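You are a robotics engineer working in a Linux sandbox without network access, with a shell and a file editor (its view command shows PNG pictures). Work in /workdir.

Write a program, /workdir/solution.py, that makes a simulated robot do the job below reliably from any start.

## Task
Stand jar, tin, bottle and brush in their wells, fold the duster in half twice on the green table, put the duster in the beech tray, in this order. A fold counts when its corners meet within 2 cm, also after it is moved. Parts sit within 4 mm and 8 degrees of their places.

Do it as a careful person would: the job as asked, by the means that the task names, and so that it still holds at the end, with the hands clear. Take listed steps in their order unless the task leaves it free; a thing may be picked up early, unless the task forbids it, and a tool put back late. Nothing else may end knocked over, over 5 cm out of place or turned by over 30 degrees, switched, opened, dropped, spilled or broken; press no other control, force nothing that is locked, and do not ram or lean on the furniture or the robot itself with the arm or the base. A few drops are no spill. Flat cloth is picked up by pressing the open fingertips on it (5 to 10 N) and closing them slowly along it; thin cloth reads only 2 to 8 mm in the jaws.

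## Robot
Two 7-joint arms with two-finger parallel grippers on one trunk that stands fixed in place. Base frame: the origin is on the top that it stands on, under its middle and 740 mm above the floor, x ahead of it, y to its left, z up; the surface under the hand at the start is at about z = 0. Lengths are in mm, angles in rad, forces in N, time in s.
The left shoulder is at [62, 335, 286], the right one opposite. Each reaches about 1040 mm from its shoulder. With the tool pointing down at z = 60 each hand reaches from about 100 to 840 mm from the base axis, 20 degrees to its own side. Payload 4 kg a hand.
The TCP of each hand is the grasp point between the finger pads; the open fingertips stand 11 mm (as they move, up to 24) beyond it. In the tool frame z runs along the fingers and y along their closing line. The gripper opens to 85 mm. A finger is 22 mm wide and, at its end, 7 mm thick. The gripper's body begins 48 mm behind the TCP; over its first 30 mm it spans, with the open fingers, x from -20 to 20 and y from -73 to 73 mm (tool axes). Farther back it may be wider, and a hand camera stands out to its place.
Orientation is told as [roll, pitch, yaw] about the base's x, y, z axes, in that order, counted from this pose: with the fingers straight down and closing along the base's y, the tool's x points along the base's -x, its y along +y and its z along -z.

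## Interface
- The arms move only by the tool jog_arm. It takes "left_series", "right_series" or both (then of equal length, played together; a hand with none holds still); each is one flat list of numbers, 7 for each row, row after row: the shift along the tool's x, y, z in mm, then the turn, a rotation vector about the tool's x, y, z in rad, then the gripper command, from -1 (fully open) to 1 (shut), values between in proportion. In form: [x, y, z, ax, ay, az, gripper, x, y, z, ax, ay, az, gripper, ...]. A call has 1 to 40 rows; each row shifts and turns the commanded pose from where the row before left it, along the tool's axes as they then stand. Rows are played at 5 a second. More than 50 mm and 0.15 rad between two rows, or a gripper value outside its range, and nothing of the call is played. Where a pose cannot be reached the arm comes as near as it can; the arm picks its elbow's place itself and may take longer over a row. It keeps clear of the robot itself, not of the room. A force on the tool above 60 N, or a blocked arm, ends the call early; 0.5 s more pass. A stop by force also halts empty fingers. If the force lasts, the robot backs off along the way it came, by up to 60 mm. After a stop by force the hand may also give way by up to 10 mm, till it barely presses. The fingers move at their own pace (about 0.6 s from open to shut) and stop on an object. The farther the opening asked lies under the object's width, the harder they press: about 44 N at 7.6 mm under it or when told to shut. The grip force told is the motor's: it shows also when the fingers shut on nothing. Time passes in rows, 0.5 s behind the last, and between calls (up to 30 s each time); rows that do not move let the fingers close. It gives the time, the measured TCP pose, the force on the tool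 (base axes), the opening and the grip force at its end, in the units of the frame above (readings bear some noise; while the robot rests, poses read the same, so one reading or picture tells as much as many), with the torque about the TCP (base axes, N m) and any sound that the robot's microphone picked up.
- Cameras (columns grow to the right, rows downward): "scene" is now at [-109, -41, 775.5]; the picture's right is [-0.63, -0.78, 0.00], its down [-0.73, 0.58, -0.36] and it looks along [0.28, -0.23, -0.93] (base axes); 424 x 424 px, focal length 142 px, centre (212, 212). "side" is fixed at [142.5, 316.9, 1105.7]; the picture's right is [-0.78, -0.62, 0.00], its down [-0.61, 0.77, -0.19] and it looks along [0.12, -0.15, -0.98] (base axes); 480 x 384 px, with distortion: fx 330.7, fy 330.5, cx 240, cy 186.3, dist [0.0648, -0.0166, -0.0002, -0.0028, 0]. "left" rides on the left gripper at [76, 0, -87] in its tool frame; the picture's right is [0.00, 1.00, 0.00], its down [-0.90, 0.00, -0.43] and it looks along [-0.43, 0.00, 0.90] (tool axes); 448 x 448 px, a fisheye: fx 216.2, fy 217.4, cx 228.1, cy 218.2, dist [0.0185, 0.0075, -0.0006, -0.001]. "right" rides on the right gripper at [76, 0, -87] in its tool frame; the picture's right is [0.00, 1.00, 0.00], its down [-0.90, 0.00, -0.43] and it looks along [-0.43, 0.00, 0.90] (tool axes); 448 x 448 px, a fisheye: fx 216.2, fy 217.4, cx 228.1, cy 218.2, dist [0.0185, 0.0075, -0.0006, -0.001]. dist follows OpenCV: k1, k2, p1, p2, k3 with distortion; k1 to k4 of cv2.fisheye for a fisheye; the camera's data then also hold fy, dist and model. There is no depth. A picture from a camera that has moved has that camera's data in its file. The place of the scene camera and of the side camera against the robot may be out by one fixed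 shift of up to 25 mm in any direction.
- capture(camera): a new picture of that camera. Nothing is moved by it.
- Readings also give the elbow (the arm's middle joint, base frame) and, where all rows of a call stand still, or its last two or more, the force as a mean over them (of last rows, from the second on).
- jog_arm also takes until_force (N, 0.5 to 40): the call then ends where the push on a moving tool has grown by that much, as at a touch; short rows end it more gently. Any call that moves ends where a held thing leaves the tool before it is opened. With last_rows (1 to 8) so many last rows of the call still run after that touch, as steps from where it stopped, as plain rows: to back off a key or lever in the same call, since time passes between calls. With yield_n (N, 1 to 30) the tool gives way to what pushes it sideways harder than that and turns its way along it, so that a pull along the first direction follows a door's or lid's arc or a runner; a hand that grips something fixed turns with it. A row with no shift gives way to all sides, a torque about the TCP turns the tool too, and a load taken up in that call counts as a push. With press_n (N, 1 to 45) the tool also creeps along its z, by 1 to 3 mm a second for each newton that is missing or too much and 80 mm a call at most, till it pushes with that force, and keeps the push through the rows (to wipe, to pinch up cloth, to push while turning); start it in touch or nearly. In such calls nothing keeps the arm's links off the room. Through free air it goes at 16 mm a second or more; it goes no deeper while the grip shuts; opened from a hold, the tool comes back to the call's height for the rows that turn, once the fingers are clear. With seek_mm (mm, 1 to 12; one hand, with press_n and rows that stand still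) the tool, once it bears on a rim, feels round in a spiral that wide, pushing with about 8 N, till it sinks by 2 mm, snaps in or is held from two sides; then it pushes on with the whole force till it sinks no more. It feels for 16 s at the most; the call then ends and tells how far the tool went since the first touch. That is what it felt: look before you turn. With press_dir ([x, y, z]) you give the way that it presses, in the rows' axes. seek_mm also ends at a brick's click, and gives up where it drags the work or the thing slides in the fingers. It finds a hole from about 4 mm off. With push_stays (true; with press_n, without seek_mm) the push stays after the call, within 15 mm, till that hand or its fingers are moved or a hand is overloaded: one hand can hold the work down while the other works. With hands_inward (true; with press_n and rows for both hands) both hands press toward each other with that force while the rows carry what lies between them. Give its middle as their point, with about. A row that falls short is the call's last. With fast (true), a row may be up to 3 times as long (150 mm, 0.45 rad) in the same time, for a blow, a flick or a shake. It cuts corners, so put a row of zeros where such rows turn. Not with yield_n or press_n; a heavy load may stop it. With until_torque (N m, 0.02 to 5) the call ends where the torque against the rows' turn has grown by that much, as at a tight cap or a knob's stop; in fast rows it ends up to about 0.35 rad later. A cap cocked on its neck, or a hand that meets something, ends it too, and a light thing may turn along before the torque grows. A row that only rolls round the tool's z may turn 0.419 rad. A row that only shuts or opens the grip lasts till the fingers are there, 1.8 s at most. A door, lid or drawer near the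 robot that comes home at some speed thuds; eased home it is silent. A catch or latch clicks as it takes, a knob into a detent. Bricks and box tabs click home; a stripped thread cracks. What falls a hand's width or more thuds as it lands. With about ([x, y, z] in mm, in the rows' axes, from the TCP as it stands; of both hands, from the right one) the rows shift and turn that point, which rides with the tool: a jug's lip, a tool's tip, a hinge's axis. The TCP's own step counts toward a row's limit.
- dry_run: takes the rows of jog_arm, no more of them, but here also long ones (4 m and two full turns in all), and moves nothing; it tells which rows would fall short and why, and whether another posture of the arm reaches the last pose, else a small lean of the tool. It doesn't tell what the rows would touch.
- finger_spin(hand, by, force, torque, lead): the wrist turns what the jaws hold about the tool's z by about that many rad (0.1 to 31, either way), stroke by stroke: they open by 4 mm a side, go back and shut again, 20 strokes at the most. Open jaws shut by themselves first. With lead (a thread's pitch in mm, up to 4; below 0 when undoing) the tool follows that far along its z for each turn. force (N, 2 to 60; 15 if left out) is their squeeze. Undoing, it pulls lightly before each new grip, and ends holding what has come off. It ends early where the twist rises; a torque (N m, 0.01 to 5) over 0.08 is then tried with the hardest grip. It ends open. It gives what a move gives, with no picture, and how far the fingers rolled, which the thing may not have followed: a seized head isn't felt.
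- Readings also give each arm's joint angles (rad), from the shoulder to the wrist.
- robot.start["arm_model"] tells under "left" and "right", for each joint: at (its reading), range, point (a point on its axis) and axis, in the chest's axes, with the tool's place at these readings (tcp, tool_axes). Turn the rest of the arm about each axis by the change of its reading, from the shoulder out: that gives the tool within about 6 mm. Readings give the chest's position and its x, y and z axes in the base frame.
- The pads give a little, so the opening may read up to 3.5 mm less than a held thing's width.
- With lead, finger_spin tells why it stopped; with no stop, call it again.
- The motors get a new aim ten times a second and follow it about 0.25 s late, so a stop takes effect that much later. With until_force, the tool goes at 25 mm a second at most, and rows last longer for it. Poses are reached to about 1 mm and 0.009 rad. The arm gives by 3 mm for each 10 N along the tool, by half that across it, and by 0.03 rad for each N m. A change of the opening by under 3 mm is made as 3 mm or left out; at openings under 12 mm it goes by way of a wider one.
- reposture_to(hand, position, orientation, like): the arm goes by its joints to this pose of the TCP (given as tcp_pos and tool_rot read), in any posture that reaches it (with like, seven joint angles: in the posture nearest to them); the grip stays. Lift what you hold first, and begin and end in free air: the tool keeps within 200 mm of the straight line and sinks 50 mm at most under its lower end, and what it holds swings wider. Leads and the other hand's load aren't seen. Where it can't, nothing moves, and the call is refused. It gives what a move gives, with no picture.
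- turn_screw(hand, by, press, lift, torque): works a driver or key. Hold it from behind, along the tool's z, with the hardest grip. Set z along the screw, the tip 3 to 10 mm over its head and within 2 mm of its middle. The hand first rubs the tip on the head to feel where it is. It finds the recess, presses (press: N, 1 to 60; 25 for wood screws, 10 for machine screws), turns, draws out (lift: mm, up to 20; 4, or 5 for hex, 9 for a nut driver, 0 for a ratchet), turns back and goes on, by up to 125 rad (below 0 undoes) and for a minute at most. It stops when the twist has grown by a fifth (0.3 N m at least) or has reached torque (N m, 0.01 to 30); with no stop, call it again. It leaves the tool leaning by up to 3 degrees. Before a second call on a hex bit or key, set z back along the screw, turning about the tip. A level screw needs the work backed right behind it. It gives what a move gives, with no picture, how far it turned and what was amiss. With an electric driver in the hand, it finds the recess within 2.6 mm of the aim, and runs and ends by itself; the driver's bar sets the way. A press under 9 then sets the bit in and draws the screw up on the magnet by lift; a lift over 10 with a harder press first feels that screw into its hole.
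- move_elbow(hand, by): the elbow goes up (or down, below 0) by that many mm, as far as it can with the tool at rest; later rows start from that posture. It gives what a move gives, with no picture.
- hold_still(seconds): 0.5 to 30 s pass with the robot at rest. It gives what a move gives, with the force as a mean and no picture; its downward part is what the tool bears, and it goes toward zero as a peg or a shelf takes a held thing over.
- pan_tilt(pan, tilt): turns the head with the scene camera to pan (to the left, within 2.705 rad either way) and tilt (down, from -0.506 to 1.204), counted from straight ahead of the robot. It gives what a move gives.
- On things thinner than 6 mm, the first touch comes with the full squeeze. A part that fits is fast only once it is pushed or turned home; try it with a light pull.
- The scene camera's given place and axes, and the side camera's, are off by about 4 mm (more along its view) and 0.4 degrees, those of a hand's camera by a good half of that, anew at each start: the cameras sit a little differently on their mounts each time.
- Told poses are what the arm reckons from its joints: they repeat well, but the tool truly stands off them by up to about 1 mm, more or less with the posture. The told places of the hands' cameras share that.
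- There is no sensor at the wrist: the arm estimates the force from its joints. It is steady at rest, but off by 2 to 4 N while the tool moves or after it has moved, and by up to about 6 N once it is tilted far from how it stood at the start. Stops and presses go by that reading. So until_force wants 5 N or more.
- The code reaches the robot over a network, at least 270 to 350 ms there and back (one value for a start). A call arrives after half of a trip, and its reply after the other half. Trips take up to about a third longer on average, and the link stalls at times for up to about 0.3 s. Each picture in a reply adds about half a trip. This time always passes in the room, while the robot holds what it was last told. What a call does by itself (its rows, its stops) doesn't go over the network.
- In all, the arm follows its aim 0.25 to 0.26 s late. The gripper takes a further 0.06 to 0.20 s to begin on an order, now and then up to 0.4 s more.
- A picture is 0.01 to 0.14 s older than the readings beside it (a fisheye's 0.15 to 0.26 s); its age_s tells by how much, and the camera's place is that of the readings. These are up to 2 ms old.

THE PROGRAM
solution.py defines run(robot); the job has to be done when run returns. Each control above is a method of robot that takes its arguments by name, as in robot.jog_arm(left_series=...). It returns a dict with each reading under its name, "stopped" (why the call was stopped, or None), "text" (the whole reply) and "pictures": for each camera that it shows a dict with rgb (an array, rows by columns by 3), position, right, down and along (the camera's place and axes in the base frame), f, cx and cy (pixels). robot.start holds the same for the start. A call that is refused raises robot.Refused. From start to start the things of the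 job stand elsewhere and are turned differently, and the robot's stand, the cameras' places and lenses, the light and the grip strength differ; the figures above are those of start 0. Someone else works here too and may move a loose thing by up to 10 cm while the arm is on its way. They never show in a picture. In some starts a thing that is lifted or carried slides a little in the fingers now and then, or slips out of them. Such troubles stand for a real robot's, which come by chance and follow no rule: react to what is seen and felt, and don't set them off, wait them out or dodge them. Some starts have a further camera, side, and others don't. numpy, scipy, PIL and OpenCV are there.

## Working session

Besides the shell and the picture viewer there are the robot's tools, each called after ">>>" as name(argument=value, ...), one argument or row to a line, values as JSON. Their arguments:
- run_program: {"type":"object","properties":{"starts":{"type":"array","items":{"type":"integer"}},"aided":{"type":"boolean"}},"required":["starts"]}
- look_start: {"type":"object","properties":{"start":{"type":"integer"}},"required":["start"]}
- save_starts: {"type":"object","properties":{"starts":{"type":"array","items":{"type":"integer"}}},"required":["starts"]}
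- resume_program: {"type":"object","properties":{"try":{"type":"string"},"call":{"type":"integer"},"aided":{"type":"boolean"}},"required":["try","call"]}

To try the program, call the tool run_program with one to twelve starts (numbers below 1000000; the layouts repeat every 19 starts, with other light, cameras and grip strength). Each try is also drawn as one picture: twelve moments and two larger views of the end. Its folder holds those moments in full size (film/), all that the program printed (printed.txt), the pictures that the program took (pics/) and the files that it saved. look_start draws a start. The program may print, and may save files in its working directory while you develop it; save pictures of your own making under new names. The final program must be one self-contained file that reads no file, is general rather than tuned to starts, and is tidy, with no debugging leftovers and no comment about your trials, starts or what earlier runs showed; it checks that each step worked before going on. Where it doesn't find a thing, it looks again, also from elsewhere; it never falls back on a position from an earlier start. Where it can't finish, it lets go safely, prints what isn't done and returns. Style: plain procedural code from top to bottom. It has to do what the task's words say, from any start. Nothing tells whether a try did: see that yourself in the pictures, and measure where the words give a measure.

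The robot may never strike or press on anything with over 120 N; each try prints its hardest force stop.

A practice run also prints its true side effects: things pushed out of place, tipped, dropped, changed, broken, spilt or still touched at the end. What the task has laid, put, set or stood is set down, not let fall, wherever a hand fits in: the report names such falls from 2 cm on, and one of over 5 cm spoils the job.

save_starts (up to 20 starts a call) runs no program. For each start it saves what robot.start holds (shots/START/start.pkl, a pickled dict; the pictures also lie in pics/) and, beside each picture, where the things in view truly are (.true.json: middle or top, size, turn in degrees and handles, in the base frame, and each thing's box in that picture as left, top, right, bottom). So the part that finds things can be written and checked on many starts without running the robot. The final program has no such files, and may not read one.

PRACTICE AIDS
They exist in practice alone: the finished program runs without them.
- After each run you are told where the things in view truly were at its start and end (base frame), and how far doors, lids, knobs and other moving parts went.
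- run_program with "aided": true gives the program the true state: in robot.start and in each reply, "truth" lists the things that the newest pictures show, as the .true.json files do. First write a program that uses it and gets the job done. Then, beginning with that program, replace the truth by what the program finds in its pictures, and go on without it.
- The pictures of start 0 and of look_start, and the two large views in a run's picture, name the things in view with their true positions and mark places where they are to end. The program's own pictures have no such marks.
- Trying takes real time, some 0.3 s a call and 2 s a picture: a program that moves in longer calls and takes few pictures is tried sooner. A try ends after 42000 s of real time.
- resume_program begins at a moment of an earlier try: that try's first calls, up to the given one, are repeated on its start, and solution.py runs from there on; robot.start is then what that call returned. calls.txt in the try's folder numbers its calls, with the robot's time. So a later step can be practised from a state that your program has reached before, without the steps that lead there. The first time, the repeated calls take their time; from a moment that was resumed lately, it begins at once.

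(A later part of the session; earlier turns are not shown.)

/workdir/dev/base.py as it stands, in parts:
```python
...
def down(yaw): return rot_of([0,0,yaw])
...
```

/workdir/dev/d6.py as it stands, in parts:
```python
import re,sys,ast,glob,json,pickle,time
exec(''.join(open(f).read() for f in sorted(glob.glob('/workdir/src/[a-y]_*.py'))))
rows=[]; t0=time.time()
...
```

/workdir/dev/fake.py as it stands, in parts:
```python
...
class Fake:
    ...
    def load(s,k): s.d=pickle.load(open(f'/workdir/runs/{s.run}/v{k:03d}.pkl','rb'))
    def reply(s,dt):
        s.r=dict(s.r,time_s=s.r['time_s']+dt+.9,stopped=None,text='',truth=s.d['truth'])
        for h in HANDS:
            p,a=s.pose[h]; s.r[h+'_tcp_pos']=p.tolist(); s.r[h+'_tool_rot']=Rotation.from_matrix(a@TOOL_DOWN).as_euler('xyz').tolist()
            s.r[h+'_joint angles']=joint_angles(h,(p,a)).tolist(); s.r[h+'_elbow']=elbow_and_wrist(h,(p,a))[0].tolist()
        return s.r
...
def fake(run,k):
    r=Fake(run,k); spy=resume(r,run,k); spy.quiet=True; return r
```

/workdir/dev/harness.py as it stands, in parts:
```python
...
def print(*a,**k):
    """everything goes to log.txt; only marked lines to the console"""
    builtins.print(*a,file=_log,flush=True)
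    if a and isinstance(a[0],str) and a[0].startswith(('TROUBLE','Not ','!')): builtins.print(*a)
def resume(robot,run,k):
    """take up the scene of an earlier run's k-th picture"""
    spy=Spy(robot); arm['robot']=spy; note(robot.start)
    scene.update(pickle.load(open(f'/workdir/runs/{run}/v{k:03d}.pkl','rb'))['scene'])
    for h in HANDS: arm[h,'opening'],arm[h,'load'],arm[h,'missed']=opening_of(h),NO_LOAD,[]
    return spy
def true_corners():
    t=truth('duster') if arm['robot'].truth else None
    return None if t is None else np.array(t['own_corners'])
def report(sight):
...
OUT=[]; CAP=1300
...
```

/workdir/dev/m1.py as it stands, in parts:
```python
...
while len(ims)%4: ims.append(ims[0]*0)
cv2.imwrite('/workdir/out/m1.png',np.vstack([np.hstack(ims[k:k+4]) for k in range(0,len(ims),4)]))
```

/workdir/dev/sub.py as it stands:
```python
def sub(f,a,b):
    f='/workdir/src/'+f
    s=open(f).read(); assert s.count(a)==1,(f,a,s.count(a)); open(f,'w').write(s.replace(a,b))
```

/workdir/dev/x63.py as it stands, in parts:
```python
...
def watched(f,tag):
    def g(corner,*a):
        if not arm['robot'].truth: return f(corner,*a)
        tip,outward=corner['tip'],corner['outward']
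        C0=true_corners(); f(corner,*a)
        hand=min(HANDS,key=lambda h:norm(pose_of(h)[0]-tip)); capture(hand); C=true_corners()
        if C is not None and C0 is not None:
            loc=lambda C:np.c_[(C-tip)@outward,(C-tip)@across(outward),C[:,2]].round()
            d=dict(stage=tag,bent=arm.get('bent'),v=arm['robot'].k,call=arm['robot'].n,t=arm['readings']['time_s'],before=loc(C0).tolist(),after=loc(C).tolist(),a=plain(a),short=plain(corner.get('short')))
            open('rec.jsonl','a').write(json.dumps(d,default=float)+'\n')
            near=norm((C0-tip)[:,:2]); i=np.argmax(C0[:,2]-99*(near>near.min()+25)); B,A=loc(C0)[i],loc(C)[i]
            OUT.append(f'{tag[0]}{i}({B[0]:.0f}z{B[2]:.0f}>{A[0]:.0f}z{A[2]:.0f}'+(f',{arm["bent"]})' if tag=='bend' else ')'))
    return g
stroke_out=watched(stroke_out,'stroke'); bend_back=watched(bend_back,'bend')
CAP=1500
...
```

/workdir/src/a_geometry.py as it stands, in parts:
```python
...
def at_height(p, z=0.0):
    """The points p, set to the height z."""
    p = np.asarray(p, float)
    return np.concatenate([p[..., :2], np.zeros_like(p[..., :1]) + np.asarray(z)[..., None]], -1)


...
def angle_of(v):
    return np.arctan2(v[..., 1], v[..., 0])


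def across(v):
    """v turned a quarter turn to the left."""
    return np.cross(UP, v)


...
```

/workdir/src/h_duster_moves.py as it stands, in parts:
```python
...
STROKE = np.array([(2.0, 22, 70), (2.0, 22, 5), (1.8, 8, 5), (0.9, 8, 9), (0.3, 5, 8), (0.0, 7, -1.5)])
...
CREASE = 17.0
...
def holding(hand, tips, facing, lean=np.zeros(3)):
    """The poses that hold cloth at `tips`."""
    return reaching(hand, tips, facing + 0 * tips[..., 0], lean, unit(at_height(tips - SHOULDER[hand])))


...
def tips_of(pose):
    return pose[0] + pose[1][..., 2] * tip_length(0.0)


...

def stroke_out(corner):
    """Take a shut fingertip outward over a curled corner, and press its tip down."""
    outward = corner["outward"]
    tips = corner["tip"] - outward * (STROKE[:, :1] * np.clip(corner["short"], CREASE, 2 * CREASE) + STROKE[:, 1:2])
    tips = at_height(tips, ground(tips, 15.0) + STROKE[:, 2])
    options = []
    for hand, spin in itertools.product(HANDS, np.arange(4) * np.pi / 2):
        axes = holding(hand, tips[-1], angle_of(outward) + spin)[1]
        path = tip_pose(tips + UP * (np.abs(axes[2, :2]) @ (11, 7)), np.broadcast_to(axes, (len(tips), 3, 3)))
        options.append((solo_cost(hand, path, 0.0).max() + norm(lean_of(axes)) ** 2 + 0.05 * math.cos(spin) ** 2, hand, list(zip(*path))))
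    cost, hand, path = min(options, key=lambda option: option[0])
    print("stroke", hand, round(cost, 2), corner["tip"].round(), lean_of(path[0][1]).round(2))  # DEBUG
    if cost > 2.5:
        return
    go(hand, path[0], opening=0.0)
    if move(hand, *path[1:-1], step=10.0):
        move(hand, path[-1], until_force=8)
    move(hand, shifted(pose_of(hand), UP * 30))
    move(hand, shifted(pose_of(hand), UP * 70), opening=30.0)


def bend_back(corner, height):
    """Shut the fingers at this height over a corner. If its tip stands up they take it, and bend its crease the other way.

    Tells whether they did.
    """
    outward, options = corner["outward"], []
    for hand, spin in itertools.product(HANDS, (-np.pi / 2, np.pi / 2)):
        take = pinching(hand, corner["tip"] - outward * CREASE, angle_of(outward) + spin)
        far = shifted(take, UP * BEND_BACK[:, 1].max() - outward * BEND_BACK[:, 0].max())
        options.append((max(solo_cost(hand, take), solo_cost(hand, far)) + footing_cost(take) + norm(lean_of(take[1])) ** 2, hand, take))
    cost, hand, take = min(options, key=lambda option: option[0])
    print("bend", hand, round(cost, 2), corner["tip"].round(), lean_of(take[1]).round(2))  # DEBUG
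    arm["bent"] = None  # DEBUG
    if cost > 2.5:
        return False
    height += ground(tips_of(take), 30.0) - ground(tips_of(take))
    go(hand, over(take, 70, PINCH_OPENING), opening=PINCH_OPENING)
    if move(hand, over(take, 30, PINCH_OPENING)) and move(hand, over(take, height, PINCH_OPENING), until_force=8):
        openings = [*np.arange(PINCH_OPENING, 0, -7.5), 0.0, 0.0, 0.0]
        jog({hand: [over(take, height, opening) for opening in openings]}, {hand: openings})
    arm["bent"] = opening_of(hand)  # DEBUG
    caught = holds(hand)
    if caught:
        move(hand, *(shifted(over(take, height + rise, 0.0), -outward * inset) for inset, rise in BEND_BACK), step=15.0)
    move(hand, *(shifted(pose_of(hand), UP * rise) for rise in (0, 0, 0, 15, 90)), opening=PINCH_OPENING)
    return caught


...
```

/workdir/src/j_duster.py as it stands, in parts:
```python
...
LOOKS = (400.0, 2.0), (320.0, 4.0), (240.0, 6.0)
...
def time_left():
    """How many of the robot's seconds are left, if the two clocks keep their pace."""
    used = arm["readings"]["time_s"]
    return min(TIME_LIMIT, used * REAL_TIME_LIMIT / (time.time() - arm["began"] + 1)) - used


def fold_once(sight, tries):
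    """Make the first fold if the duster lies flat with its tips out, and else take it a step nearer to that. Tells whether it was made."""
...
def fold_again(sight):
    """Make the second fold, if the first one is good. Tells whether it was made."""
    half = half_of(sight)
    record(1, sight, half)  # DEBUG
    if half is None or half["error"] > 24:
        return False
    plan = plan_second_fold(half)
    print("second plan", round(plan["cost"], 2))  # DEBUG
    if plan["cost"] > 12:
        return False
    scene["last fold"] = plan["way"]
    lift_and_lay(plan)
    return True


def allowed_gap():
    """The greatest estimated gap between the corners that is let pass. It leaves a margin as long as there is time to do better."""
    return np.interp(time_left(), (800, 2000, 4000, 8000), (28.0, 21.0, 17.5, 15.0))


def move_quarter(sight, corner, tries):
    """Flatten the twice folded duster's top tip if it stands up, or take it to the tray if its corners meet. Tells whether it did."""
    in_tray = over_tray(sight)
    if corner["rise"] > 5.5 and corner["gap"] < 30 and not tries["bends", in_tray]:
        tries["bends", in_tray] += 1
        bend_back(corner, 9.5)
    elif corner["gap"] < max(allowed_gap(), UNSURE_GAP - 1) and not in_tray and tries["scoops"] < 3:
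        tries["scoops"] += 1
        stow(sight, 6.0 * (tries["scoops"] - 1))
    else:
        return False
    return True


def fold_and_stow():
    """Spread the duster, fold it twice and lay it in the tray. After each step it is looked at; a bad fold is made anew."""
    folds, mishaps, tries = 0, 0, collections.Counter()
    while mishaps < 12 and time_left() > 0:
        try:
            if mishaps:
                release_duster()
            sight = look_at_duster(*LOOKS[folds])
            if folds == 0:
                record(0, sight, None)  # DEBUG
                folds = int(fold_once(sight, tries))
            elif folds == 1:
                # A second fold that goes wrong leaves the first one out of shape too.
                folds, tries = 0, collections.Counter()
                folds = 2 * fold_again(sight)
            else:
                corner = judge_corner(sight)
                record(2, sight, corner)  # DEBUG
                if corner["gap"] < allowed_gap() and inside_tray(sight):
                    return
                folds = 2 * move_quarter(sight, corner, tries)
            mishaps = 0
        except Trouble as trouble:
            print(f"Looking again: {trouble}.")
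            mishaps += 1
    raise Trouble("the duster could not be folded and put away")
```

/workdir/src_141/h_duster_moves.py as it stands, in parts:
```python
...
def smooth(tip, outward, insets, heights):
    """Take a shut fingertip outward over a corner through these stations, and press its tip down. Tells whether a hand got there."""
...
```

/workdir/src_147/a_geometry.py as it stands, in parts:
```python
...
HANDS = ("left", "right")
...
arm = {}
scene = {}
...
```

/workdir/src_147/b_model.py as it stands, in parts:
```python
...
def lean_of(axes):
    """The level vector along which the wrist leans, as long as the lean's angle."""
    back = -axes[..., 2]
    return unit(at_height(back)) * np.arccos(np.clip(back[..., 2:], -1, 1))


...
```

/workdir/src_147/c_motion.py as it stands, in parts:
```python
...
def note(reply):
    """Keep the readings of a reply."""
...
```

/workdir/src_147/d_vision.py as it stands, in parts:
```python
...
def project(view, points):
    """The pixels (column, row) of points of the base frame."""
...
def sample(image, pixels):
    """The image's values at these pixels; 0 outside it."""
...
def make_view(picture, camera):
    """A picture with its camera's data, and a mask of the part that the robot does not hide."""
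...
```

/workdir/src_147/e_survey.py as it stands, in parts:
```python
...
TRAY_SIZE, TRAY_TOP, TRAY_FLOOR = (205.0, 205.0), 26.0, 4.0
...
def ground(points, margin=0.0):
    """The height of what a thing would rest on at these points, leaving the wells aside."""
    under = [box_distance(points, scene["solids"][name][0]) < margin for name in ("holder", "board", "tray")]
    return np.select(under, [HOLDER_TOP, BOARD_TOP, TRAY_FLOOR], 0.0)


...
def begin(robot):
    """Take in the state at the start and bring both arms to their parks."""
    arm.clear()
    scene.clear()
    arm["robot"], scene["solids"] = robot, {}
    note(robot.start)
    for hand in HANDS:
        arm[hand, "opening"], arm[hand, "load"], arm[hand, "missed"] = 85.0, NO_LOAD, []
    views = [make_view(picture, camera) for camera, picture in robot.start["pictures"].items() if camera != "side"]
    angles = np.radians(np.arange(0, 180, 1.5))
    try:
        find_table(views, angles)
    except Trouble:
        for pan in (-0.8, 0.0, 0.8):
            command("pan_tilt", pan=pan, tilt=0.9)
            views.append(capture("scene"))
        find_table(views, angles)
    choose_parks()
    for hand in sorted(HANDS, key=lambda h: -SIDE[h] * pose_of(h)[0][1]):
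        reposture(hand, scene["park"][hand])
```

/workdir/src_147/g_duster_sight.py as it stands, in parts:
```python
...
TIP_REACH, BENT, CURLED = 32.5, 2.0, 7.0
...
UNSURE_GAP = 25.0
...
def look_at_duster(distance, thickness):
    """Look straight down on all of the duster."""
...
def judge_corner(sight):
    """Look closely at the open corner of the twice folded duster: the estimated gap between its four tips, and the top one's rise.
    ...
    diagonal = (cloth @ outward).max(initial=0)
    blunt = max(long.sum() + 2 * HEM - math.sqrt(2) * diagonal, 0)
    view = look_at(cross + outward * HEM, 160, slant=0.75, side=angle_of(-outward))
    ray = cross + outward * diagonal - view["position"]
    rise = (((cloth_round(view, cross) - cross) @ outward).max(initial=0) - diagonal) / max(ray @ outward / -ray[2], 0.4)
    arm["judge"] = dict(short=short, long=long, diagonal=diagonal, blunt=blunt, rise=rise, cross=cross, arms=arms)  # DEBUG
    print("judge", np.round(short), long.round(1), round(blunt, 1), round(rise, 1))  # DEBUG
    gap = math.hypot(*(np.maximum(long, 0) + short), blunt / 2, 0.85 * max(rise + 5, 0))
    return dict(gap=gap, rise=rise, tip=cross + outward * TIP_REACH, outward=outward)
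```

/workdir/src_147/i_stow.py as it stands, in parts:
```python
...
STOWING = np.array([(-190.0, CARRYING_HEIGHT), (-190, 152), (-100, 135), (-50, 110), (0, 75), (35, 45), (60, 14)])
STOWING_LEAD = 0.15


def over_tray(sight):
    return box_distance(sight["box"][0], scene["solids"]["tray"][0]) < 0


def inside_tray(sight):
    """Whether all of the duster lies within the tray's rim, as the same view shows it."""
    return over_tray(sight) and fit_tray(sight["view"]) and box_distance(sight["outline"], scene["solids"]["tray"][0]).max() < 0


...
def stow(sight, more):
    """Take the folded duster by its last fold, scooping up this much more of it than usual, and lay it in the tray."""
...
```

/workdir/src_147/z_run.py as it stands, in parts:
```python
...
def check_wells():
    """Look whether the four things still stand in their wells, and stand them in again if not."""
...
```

```bash
cd /workdir; cat > /tmp/e.py <<'EOF'
exec(open('/workdir/dev/sub.py').read())
sub('e_survey.py','''    arm["robot"], scene["solids"] = robot, {}''','''    arm["robot"], arm["began"], scene["solids"] = robot, time.time(), {}''')
sub('j_duster.py','''After each step it is looked at; a bad fold is made anew."""''','''After each step it is looked at; a bad fold is made anew.

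    Gives the estimated gap between its corners in the tray.
    """''')
sub('j_duster.py','''inside_tray(sight):
                    return
''','''inside_tray(sight):
                    return corner["gap"]
''')
sub('z_run.py','''        fold_and_stow()
        to_do = ["the last check of the wells"]
        check_wells()
        print("Done.")''','''        gap = fold_and_stow()
        print(f"The duster lies folded in the tray, its corners about {gap:.0f} mm apart.")
        to_do = ["the last check of the wells"]
        check_wells()
        print("Done." if gap < 20 else "Out of time. Not done: bringing the duster's corners within 2 cm of each other.")''')
EOF
python3 /tmp/e.py; sed -i "s/spy=Spy(robot); arm\['robot'\]=spy;/spy=Spy(robot); arm['robot']=spy; arm['began']=time.time()-600;/" dev/harness.py
sed -i "s/C0=true_corners(); f(corner,\*a)/C0=true_corners(); result=f(corner,*a)/; s/^    return g$/        return result\n    return g/" dev/x63.py
sh dev/build.sh "src/z_run.py dev/harness.py dev/x63.py"; sed -n 1,20p dev/x63.py | cut -c1-120
cat > /tmp/t1.py <<'EOF'
exec(open('/workdir/dev/fake.py').read())
import time as T
for run,k,k2 in eval(sys.argv[1]):
    t0=T.time(); OUT.clear(); r=fake(run,k); CAP=1e9
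    sight=look_at_duster(*LOOKS[0]); tries=collections.Counter(curls=1); r.cloth=0.
    _l=lift_and_lay
    def lift_and_lay(plan):
        r.cloth=2.; _l(plan); r.load(k2); scene['solids']['duster']=r.d['scene']['solids']['duster']
        builtins.print('  laid',round(plan['cost'],2),round(plan['span']),[tips_of(plan['take'][h]).round().tolist() for h in HANDS],plan['middle'].round(),plan['way'].round(2))
    builtins.print(run,fold_once(sight,tries),dict(tries),OUT,round(time_left()),true_corners().round().tolist(),round(T.time()-t0)); lift_and_lay=_l
EOF
(python3 /tmp/t1.py "[('147_start104',41,42),('147_start100',38,39),('147_start109',41,42)]" & python3 /tmp/t1.py "[('147_start112',42,43),('147_start117',76,77),('147_start99',68,69)]"; wait) 2>&1 | cut -c1-420
```

```text
final_run=run
_release=release_duster
def release_duster(): OUT.append('!'); _release()
def watched(f,tag):
    def g(corner,*a):
        if not arm['robot'].truth: return f(corner,*a)
        tip,outward=corner['tip'],corner['outward']
        C0=true_corners(); result=f(corner,*a)
        hand=min(HANDS,key=lambda h:norm(pose_of(h)[0]-tip)); capture(hand); C=true_corners()
        if C is not None and C0 is not None:
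            loc=lambda C:np.c_[(C-tip)@outward,(C-tip)@across(outward),C[:,2]].round()
            d=dict(stage=tag,bent=arm.get('bent'),v=arm['robot'].k,call=arm['robot'].n,t=arm['readings']['time_s'],befor
            open('rec.jsonl','a').write(json.dumps(d,default=float)+'\n')
            near=norm((C0-tip)[:,:2]); i=np.argmax(C0[:,2]-99*(near>near.min()+25)); B,A=loc(C0)[i],loc(C)[i]
            OUT.append(f'{tag[0]}{i}({B[0]:.0f}z{B[2]:.0f}>{A[0]:.0f}z{A[2]:.0f}'+(f',{arm["bent"]})' if tag=='bend' els
        return result
    return g
stroke_out=watched(stroke_out,'stroke'); bend_back=watched(bend_back,'bend')
CAP=1500
def run(robot):
  laid 0.27 276 [[482.0, 383.0, 0.0], [300.0, 175.0, 0.0]] [437. 309.   0.] [ 1.   -0.09  0.  ]
  laid 0.74 192 [[380.0, 401.0, 0.0], [369.0, 209.0, 0.0]] [437. 263.   0.] [-0.71  0.71  0.  ]
147_start104 False {'curls': 0, 'flat': 0, 'spreads': 0, 'tips': 0} ['b1(-61z4>-61z4,0.0)', 'C[-23z4,5z2]', 'T[-48z19,-43z3]', 'b1(-5z19>-5z19,2.0)'] 11213 [[364.0, 463.0, 9.0], [348.0, 160.0, 19.0], [441.0, 136.0, 4.0], [455.0, 450.0, 3.0]] 7
  laid 0.34 276 [[260.0, -83.0, 0.0], [510.0, -202.0, 0.0]] [ 379. -194.    0.] [-0.77 -0.64  0.  ]
  laid 1.93 192 [[374.0, -76.0, 0.0], [498.0, -222.0, 0.0]] [ 416. -155.    0.] [0.17 0.98 0.  ]
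147_start100 False {'curls': 0, 'flat': 0, 'spreads': 0, 'tips': 0} ['b3(-21z1>-21z1,0.0)', 'C[15z1,-1z1]', 'T[-38z4,-46z12]', 'b3(-13z12>-13z12,2.0)'] 11357 [[555.0, -252.0, 1.0], [459.0, -331.0, 4.0], [261.0, -93.0, 3.0], [357.0, -32.0, 12.0]] 7
  laid 0.64 279 [[334.0, -18.0, 0.0], [329.0, -297.0, 0.0]] [ 271. -202.    0.] [-0.98 -0.17  0.  ]
  laid 4.0 192 [[333.0, -140.0, 0.0], [364.0, -330.0, 0.0]] [ 310. -183.    0.] [-0. -1.  0.]
147_start109 False {'curls': 0, 'flat': 0, 'spreads': 0, 'tips': 0} ['b0(-22z1>-22z1,None)', 'C[11z-8,2z10]', 'T[-38z8,-39z1]', 'b0(1z1>1z1,2.0)'] 11092 [[345.0, -78.0, 1.0], [252.0, -95.0, 8.0], [311.0, -400.0, 3.0], [393.0, -386.0, 1.0]] 8
  laid 0.29 277 [[407.0, 13.0, 0.0], [415.0, -264.0, 0.0]] [ 363. -130.    0.] [-1.  0.  0.]
  laid 2.06 184 [[440.0, -40.0, 0.0], [427.0, -224.0, 0.0]] [ 371. -143.    0.] [ 0.94 -0.34  0.  ]
147_start112 False {'curls': 0, 'flat': 0, 'spreads': 0, 'tips': 0} ['b1(-60z1>-60z1,0.0)', 'C[-24z1,-0z7]', 'T[-69z23,-46z9]', 's1(-56z23>-56z23)', 'b1(-56z23>-56z23,2.0)'] 11268 [[338.0, -290.0, 9.0], [409.0, -259.0, 23.0], [464.0, 15.0, 3.0], [335.0, 15.0, 9.0]] 8
  laid 0.53 280 [[336.0, -48.0, 0.0], [388.0, -322.0, 0.0]] [ 319. -129.    0.] [-0.87 -0.5   0.  ]
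  laid 2.17 196 [[338.0, -12.0, 0.0], [433.0, -184.0, 0.0]] [ 393. -100.    0.] [ 1. -0.  0.]
147_start117 False {'curls': 0, 'flat': 0, 'spreads': 0, 'tips': 0} ['b1(-34z1>-34z1,0.0)', 'C[-8z1,11z4]', 'T[-41z8,-37z7]', 'b1(-11z8>-11z8,2.0)'] 10876 [[373.0, -280.0, 3.0], [470.0, -218.0, 8.0], [330.0, 51.0, 5.0], [223.0, -12.0, 7.0]] 8
  laid 0.34 276 [[365.0, 522.0, 0.0], [383.0, 246.0, 0.0]] [343. 370.   0.] [-1.  0.  0.]
  laid 3.25 196 [[419.0, 468.0, 0.0], [418.0, 272.0, 0.0]] [340. 353.   0.] [0. 1. 0.]
147_start99 False {'curls': 0, 'flat': 0, 'spreads': 0, 'tips': 0} ['b0(2z1>2z1,0.0)', 'C[20z1,18z2]', 'T[-34z6,-33z1]', 'b0(0z9>0z9,2.0)'] 11057 [[441.0, 528.0, 9.0], [317.0, 527.0, 6.0], [314.0, 218.0, 7.0], [441.0, 218.0, 1.0]] 7
```

```bash
cd /workdir; cat > dev/m2.py <<'EOF'
import sys,pickle,glob
exec(''.join(open(f).read() for f in sorted(glob.glob('/workdir/src/[a-y]_*.py'))))
top=[];low=[]
for a in sys.argv[1:]:
    run,k=a.split(':')
    for kk,ims in((int(k),top),(int(k)+2,low)):
        d=pickle.load(open(f'/workdir/runs/{run}/v{kk:03d}.pkl','rb'))
        scene.clear(); scene.update(d['scene']); note(d['readings']); view=make_view(d['picture'],d['camera'])
        T=d['truth']; T=T['things'] if isinstance(T,dict) else T; C=np.array([t for t in T if 'duster' in t['name'] and 'centre' in t][0]['own_corners'])
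        mid=at_height(scene['solids']['tray'][0][0],10); w=scene['last fold']; s=across(w)*np.sign(across(w)@(C.mean(0)-mid))
        g=mid+s*np.arange(-105,105,.56)[None,:,None]-w*np.arange(-105,105,.56)[:,None,None]
        im=np.clip(sample(view['rgb'],project(view,g)),0,255).astype(np.uint8)[...,::-1].copy()
        cv2.putText(im,a,(2,12),0,.45,(0,255,255)); ims.append(im)
R=lambda L,k:np.hstack(L[k:k+4])
cv2.imwrite('/workdir/out/m1.png',np.vstack([R(top,0),R(low,0),R(top,4)]))
EOF
python3 dev/m2.py 147_start108:65 147_start114:65 147_start100:62 147_start117:99 147_start102:67 147_start116:61 141_start105:48 141_start117:98
```

```text
(no output)
```

View /workdir/out/m1.png

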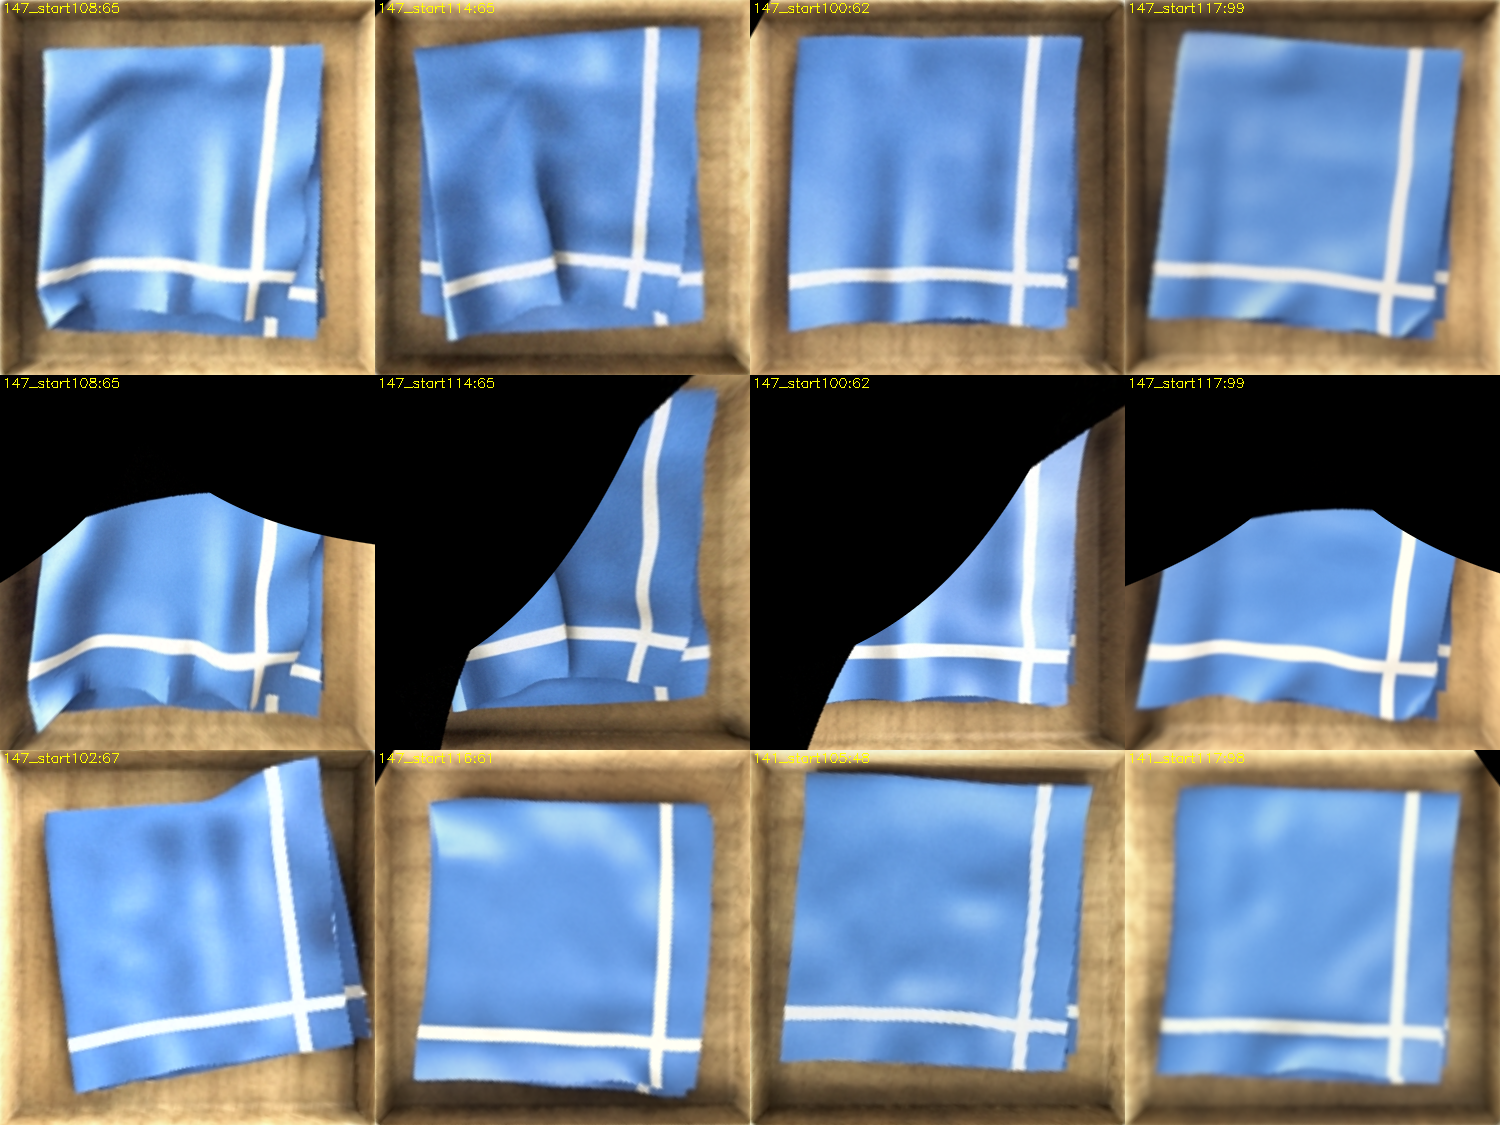

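```bash
cd /workdir; grep -n -A16 "^def things_gap\|^def ground\|^def tight" src/*.py | cut -d- -f3- | cut -c1-170; cat > /tmp/e.py <<'EOF'
exec(open('/workdir/dev/sub.py').read())
sub('h_duster_moves.py','''def stroke_out(corner):
    """Take a shut fingertip outward over a curled corner, and press its tip down."""
    outward = corner["outward"]
    tips = corner["tip"] - outward * (STROKE[:, :1] * np.clip(corner["short"], CREASE, 2 * CREASE) + STROKE[:, 1:2])
    tips = at_height(tips, ground(tips, 15.0) + STROKE[:, 2])
    options = []
    for hand, spin in itertools.product(HANDS, np.arange(4) * np.pi / 2):
        axes = holding(hand, tips[-1], angle_of(outward) + spin)[1]
''','''def stroke(tips):
    """Take a hand's shut fingertips through these stations, if one can get there. They feel their way to the last one."""
    options = []
    for hand, spin in itertools.product(HANDS, np.arange(4) * np.pi / 2):
        axes = holding(hand, tips[-1], angle_of(tips[-1] - tips[0]) + spin)[1]
''')
sub('h_duster_moves.py','''round(cost, 2), corner["tip"].round(), lean_of(path[0][1])''','''round(cost, 2), tips[-1].round(), lean_of(path[0][1])''')
sub('h_duster_moves.py','''def bend_back(''','''def stroke_out(corner):
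    """Stroke outward over a curled corner, and press its tip down."""
    tips = corner["tip"] - corner["outward"] * (STROKE[:, :1] * np.clip(corner["short"], CREASE, 2 * CREASE) + STROKE[:, 1:2])
    stroke(at_height(tips, ground(tips, 15.0) + STROKE[:, 2]))


def bend_back(''')
sub('i_stow.py','''STOWING_LEAD = 0.15
''','''STOWING_LEAD = 0.15
# Their way along a stripe when they sweep a ruck out of the upper layers, as distances from the cross and heights.
SWEEPING = np.array([(-116.0, 70), (-116, 8), (-60, 8), (0, 8), (6, 7)])
''')
sub('g_duster_sight.py','''    return dict(gap=gap, rise=rise, tip=cross + outward * TIP_REACH, outward=outward)''',
'''    hem = np.argmin(np.abs(arms @ scene["last fold"]))
    return dict(gap=gap, rise=rise, ruck=long[hem], hem=-arms[hem], cross=cross, tip=cross + outward * TIP_REACH, outward=outward)''')
s=open('/workdir/src/j_duster.py').read()
a=s.index('def move_quarter'); b=s.index('def fold_and_stow')
s=s[:a]+'''def move_quarter(sight, corner, tries):
    """Take the twice folded duster a step on: flatten its top tip, lay it in the tray or sweep it smooth. Tells whether any was of use."""
    in_tray, mendable = over_tray(sight), "cross" in corner and corner["gap"] < 30
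    if mendable and corner["rise"] > 5.5 and not tries["bends", in_tray]:
        tries["bends", in_tray] += 1
        bend_back(corner, 9.5)
    elif not in_tray and corner["gap"] < max(allowed_gap(), UNSURE_GAP - 1) and tries["scoops"] < 3:
        tries["scoops"] += 1
        stow(sight, 6.0 * (tries["scoops"] - 1))
    elif in_tray and mendable and corner["ruck"] > 7 and tries["sweeps"] < 2:
        tries["sweeps"] += 1
        stroke(at_height(corner["cross"] + corner["hem"] * SWEEPING[:, :1], TRAY_FLOOR + SWEEPING[:, 1] - 1.5 * (tries["sweeps"] - 1)))
    else:
        return False
    return True


'''+s[b:]
open('/workdir/src/j_duster.py','w').write(s)
EOF
python3 /tmp/e.py; grep -q "def allowed_gap" dev/x63.py || sed -i "s/^CAP=1500/CAP=1500\ndef allowed_gap(): return 13.5/" dev/x63.py
sh dev/build.sh "src/z_run.py dev/harness.py dev/x63.py"
cat > /tmp/t2.py <<'EOF'
exec(open('/workdir/dev/fake.py').read())
for run,k in eval(sys.argv[1]):
    r=fake(run,k); CAP=1e9; r.cloth=0.
    def look_at(*a,**kw):
        global k
        r.load(k); k+=1; note(r.d['readings']); return make_view(r.d['picture'],r.d['camera'])
    sight=look_at_duster(*LOOKS[2]); c=judge_corner(sight); note(r.reply(0))
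    print=lambda *a:builtins.print(*a) if a[0] in('stroke','bend') else None
    builtins.print(run,round(c['gap']),round(c['ruck']),c['cross'].round(),c['hem'].round(2),sight['box'][0].round()); c['ruck']=9; c['rise']=0
    move_quarter(sight,c,collections.Counter())
EOF
(python3 /tmp/t2.py "[('147_start108',65),('147_start114',65),('147_start100',62),('147_start117',99)]" >/tmp/o1 2>&1 & python3 /tmp/t2.py "[('147_start102',67),('147_start116',61),('141_start105',48),('141_start110',63)]" > /tmp/o2 2>&1; wait); cat /tmp/o1 /tmp/o2
```

```text
src/b_model.py:129:def things_gap(points, leave_out=()):
    """The least gap between these points and the things on the table."""
    gap = np.full(points.shape[:-1], 300.0)
    for name, (box, height) in scene["solids"].items():
        if name not in leave_out:
            level, above = box_distance(points, box), points[..., 2] - height
            if name == "tray":
                level = np.maximum(level, -5 - level)
            outside = np.hypot(np.maximum(level, 0), np.maximum(above, 0))
            gap = np.minimum(gap, outside + np.minimum(np.maximum(level, above), 0))
    return gap.min(-1)


src/b_model.py:142:def tight(gap, least, ample):
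    """0 for an ample gap, 1 and more for one that is too small."""
    return np.maximum((ample - gap) / (ample - least), 0) ** 2


def missed_cost(hand, pose):
    """A cost for poses like those that the arm has failed to reach."""
    return sum(3 * np.exp(-(norm(pose[0] - position) / 70) ** 2 - 2 * np.sum((pose[1] - axes) ** 2, (-1, -2)))
               for position, axes in arm.get((hand, "missed"), []))


def pose_cost(hand, pose):
    """How hard a pose is for one arm while the other is parked; from 1 on it should not be tried."""
    return (strain(hand, pose) + tight(room_gap(hand, pose), 15, 60) + missed_cost(hand, pose)
            + tight(arm_gap(hand, pose, scene["park"][OTHER[hand]]), 25, 80))

src/e_survey.py:120:def ground(points, margin=0.0):
    """The height of what a thing would rest on at these points, leaving the wells aside."""
    under = [box_distance(points, scene["solids"][name][0]) < margin for name in ("holder", "board", "tray")]
    return np.select(under, [HOLDER_TOP, BOARD_TOP, TRAY_FLOOR], 0.0)


def lying_foot(name, middles, axis):
    """The middle of the thing's foot when it lies along the axis with its middle over these points."""
    under = [ground(middles + axis * s * HEIGHT[name]) for s in (-0.35, 0, 0.35)]
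    return at_height(middles, np.maximum(under[1], (under[0] + under[2]) / 2) + RADIUS[name]) - axis * HEIGHT[name] / 2


def in_well(name):
    return name in scene and scene[name][1][2] > 0.9 and norm((scene[name][0] - well_of(name))[:2]) < 7


def keep_item(name, foot, axis):
147_start108 23 18 [368. 563.  10.] [ 1.   -0.01 -0.  ] [328. 607.   0.]
stroke left 0.75 [374. 562.  11.] [0. 0. 0.]
147_start114 20 14 [591. 324.  10.] [-0.37 -0.93  0.  ] [650. 341.   0.]
stroke left 0.5 [588. 319.  11.] [ 0. -0.  0.]
147_start100 17 11 [344. 667.  10.] [-1.   -0.01 -0.  ] [390. 719.   0.]
stroke left 0.35 [338. 667.  11.] [0. 0. 0.]
147_start117 15 11 [431. 681.  10.] [ 0.98  0.19 -0.  ] [370. 722.   0.]
stroke left 0.31 [436. 682.  11.] [0. 0. 0.]
147_start102 18 12 [215. 514.  10.] [-0.99  0.13 -0.  ] [272. 562.   0.]
stroke left 0.18 [210. 515.  11.] [0.13 0.16 0.  ]
147_start116 13 1 [359. 491.  10.] [-0.23 -0.97  0.  ] [422. 531.   0.]
stroke left 0.02 [358. 485.  11.] [0. 0. 0.]
141_start105 13 9 [367. 659.  10.] [-0.31 -0.95  0.  ] [434. 692.   0.]
stroke left 0.14 [365. 653.  11.] [0. 0. 0.]
141_start110 10 0 [639. 233.  10.] [ 0.69 -0.72 -0.  ] [641. 309.   0.]
stroke left 0.03 [643. 229.  11.] [ 0. -0.  0.]
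```

```bash
cd /workdir; ls; wc -l src/*.py; tail -60 dev/x63.py; cat dev/build.sh
```

```text
__pycache__
dev
log.txt
out
pics
runs
shots
solution.py
src
src_069
src_096
src_124
src_128
src_130
src_134
src_141
src_147
src_before_turn
start0
   109 src/a_geometry.py
   156 src/b_model.py
   220 src/c_motion.py
   213 src/d_vision.py
   267 src/e_survey.py
   322 src/f_items.py
   331 src/g_duster_sight.py
   395 src/h_duster_moves.py
   134 src/i_stow.py
   425 src/j_duster.py
    47 src/z_run.py
  2619 total
final_run=run
_release=release_duster
def release_duster(): OUT.append('!'); _release()
def watched(f,tag):
    def g(corner,*a):
        if not arm['robot'].truth: return f(corner,*a)
        tip,outward=corner['tip'],corner['outward']
        C0=true_corners(); result=f(corner,*a)
        hand=min(HANDS,key=lambda h:norm(pose_of(h)[0]-tip)); capture(hand); C=true_corners()
        if C is not None and C0 is not None:
            loc=lambda C:np.c_[(C-tip)@outward,(C-tip)@across(outward),C[:,2]].round()
            d=dict(stage=tag,bent=arm.get('bent'),v=arm['robot'].k,call=arm['robot'].n,t=arm['readings']['time_s'],before=loc(C0).tolist(),after=loc(C).tolist(),a=plain(a),short=plain(corner.get('short')))
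            open('rec.jsonl','a').write(json.dumps(d,default=float)+'\n')
            near=norm((C0-tip)[:,:2]); i=np.argmax(C0[:,2]-99*(near>near.min()+25)); B,A=loc(C0)[i],loc(C)[i]
            OUT.append(f'{tag[0]}{i}({B[0]:.0f}z{B[2]:.0f}>{A[0]:.0f}z{A[2]:.0f}'+(f',{arm["bent"]})' if tag=='bend' else ')'))
        return result
    return g
stroke_out=watched(stroke_out,'stroke'); bend_back=watched(bend_back,'bend')
CAP=1500
def allowed_gap(): return 13.5
def run(robot):
    global CAP
    spy=Spy(robot); spy.quiet=True
    if not spy.truth:
        CAP=1e9; return final_run(spy)
    try:
        begin(spy); stand_in_wells(); OUT.append(f'I{arm["readings"]["time_s"]:.0f}')
        get_ready()
        fold_and_stow(); OUT.append(f'DONE{arm["readings"]["time_s"]:.0f}')
    except Trouble as t: print('TROUBLE',t)
    except Enough: OUT.append('cap')
    except Exception: print('TROUBLE',traceback.format_exc()[-600:])
    try:
        _release()
        for h in HANDS: park(h)
    except Exception: print('TROUBLE',traceback.format_exc()[-400:])
    print('!',' '.join(OUT))
cd /workdir; cat src/[a-y]_*.py $1 > solution.py
```

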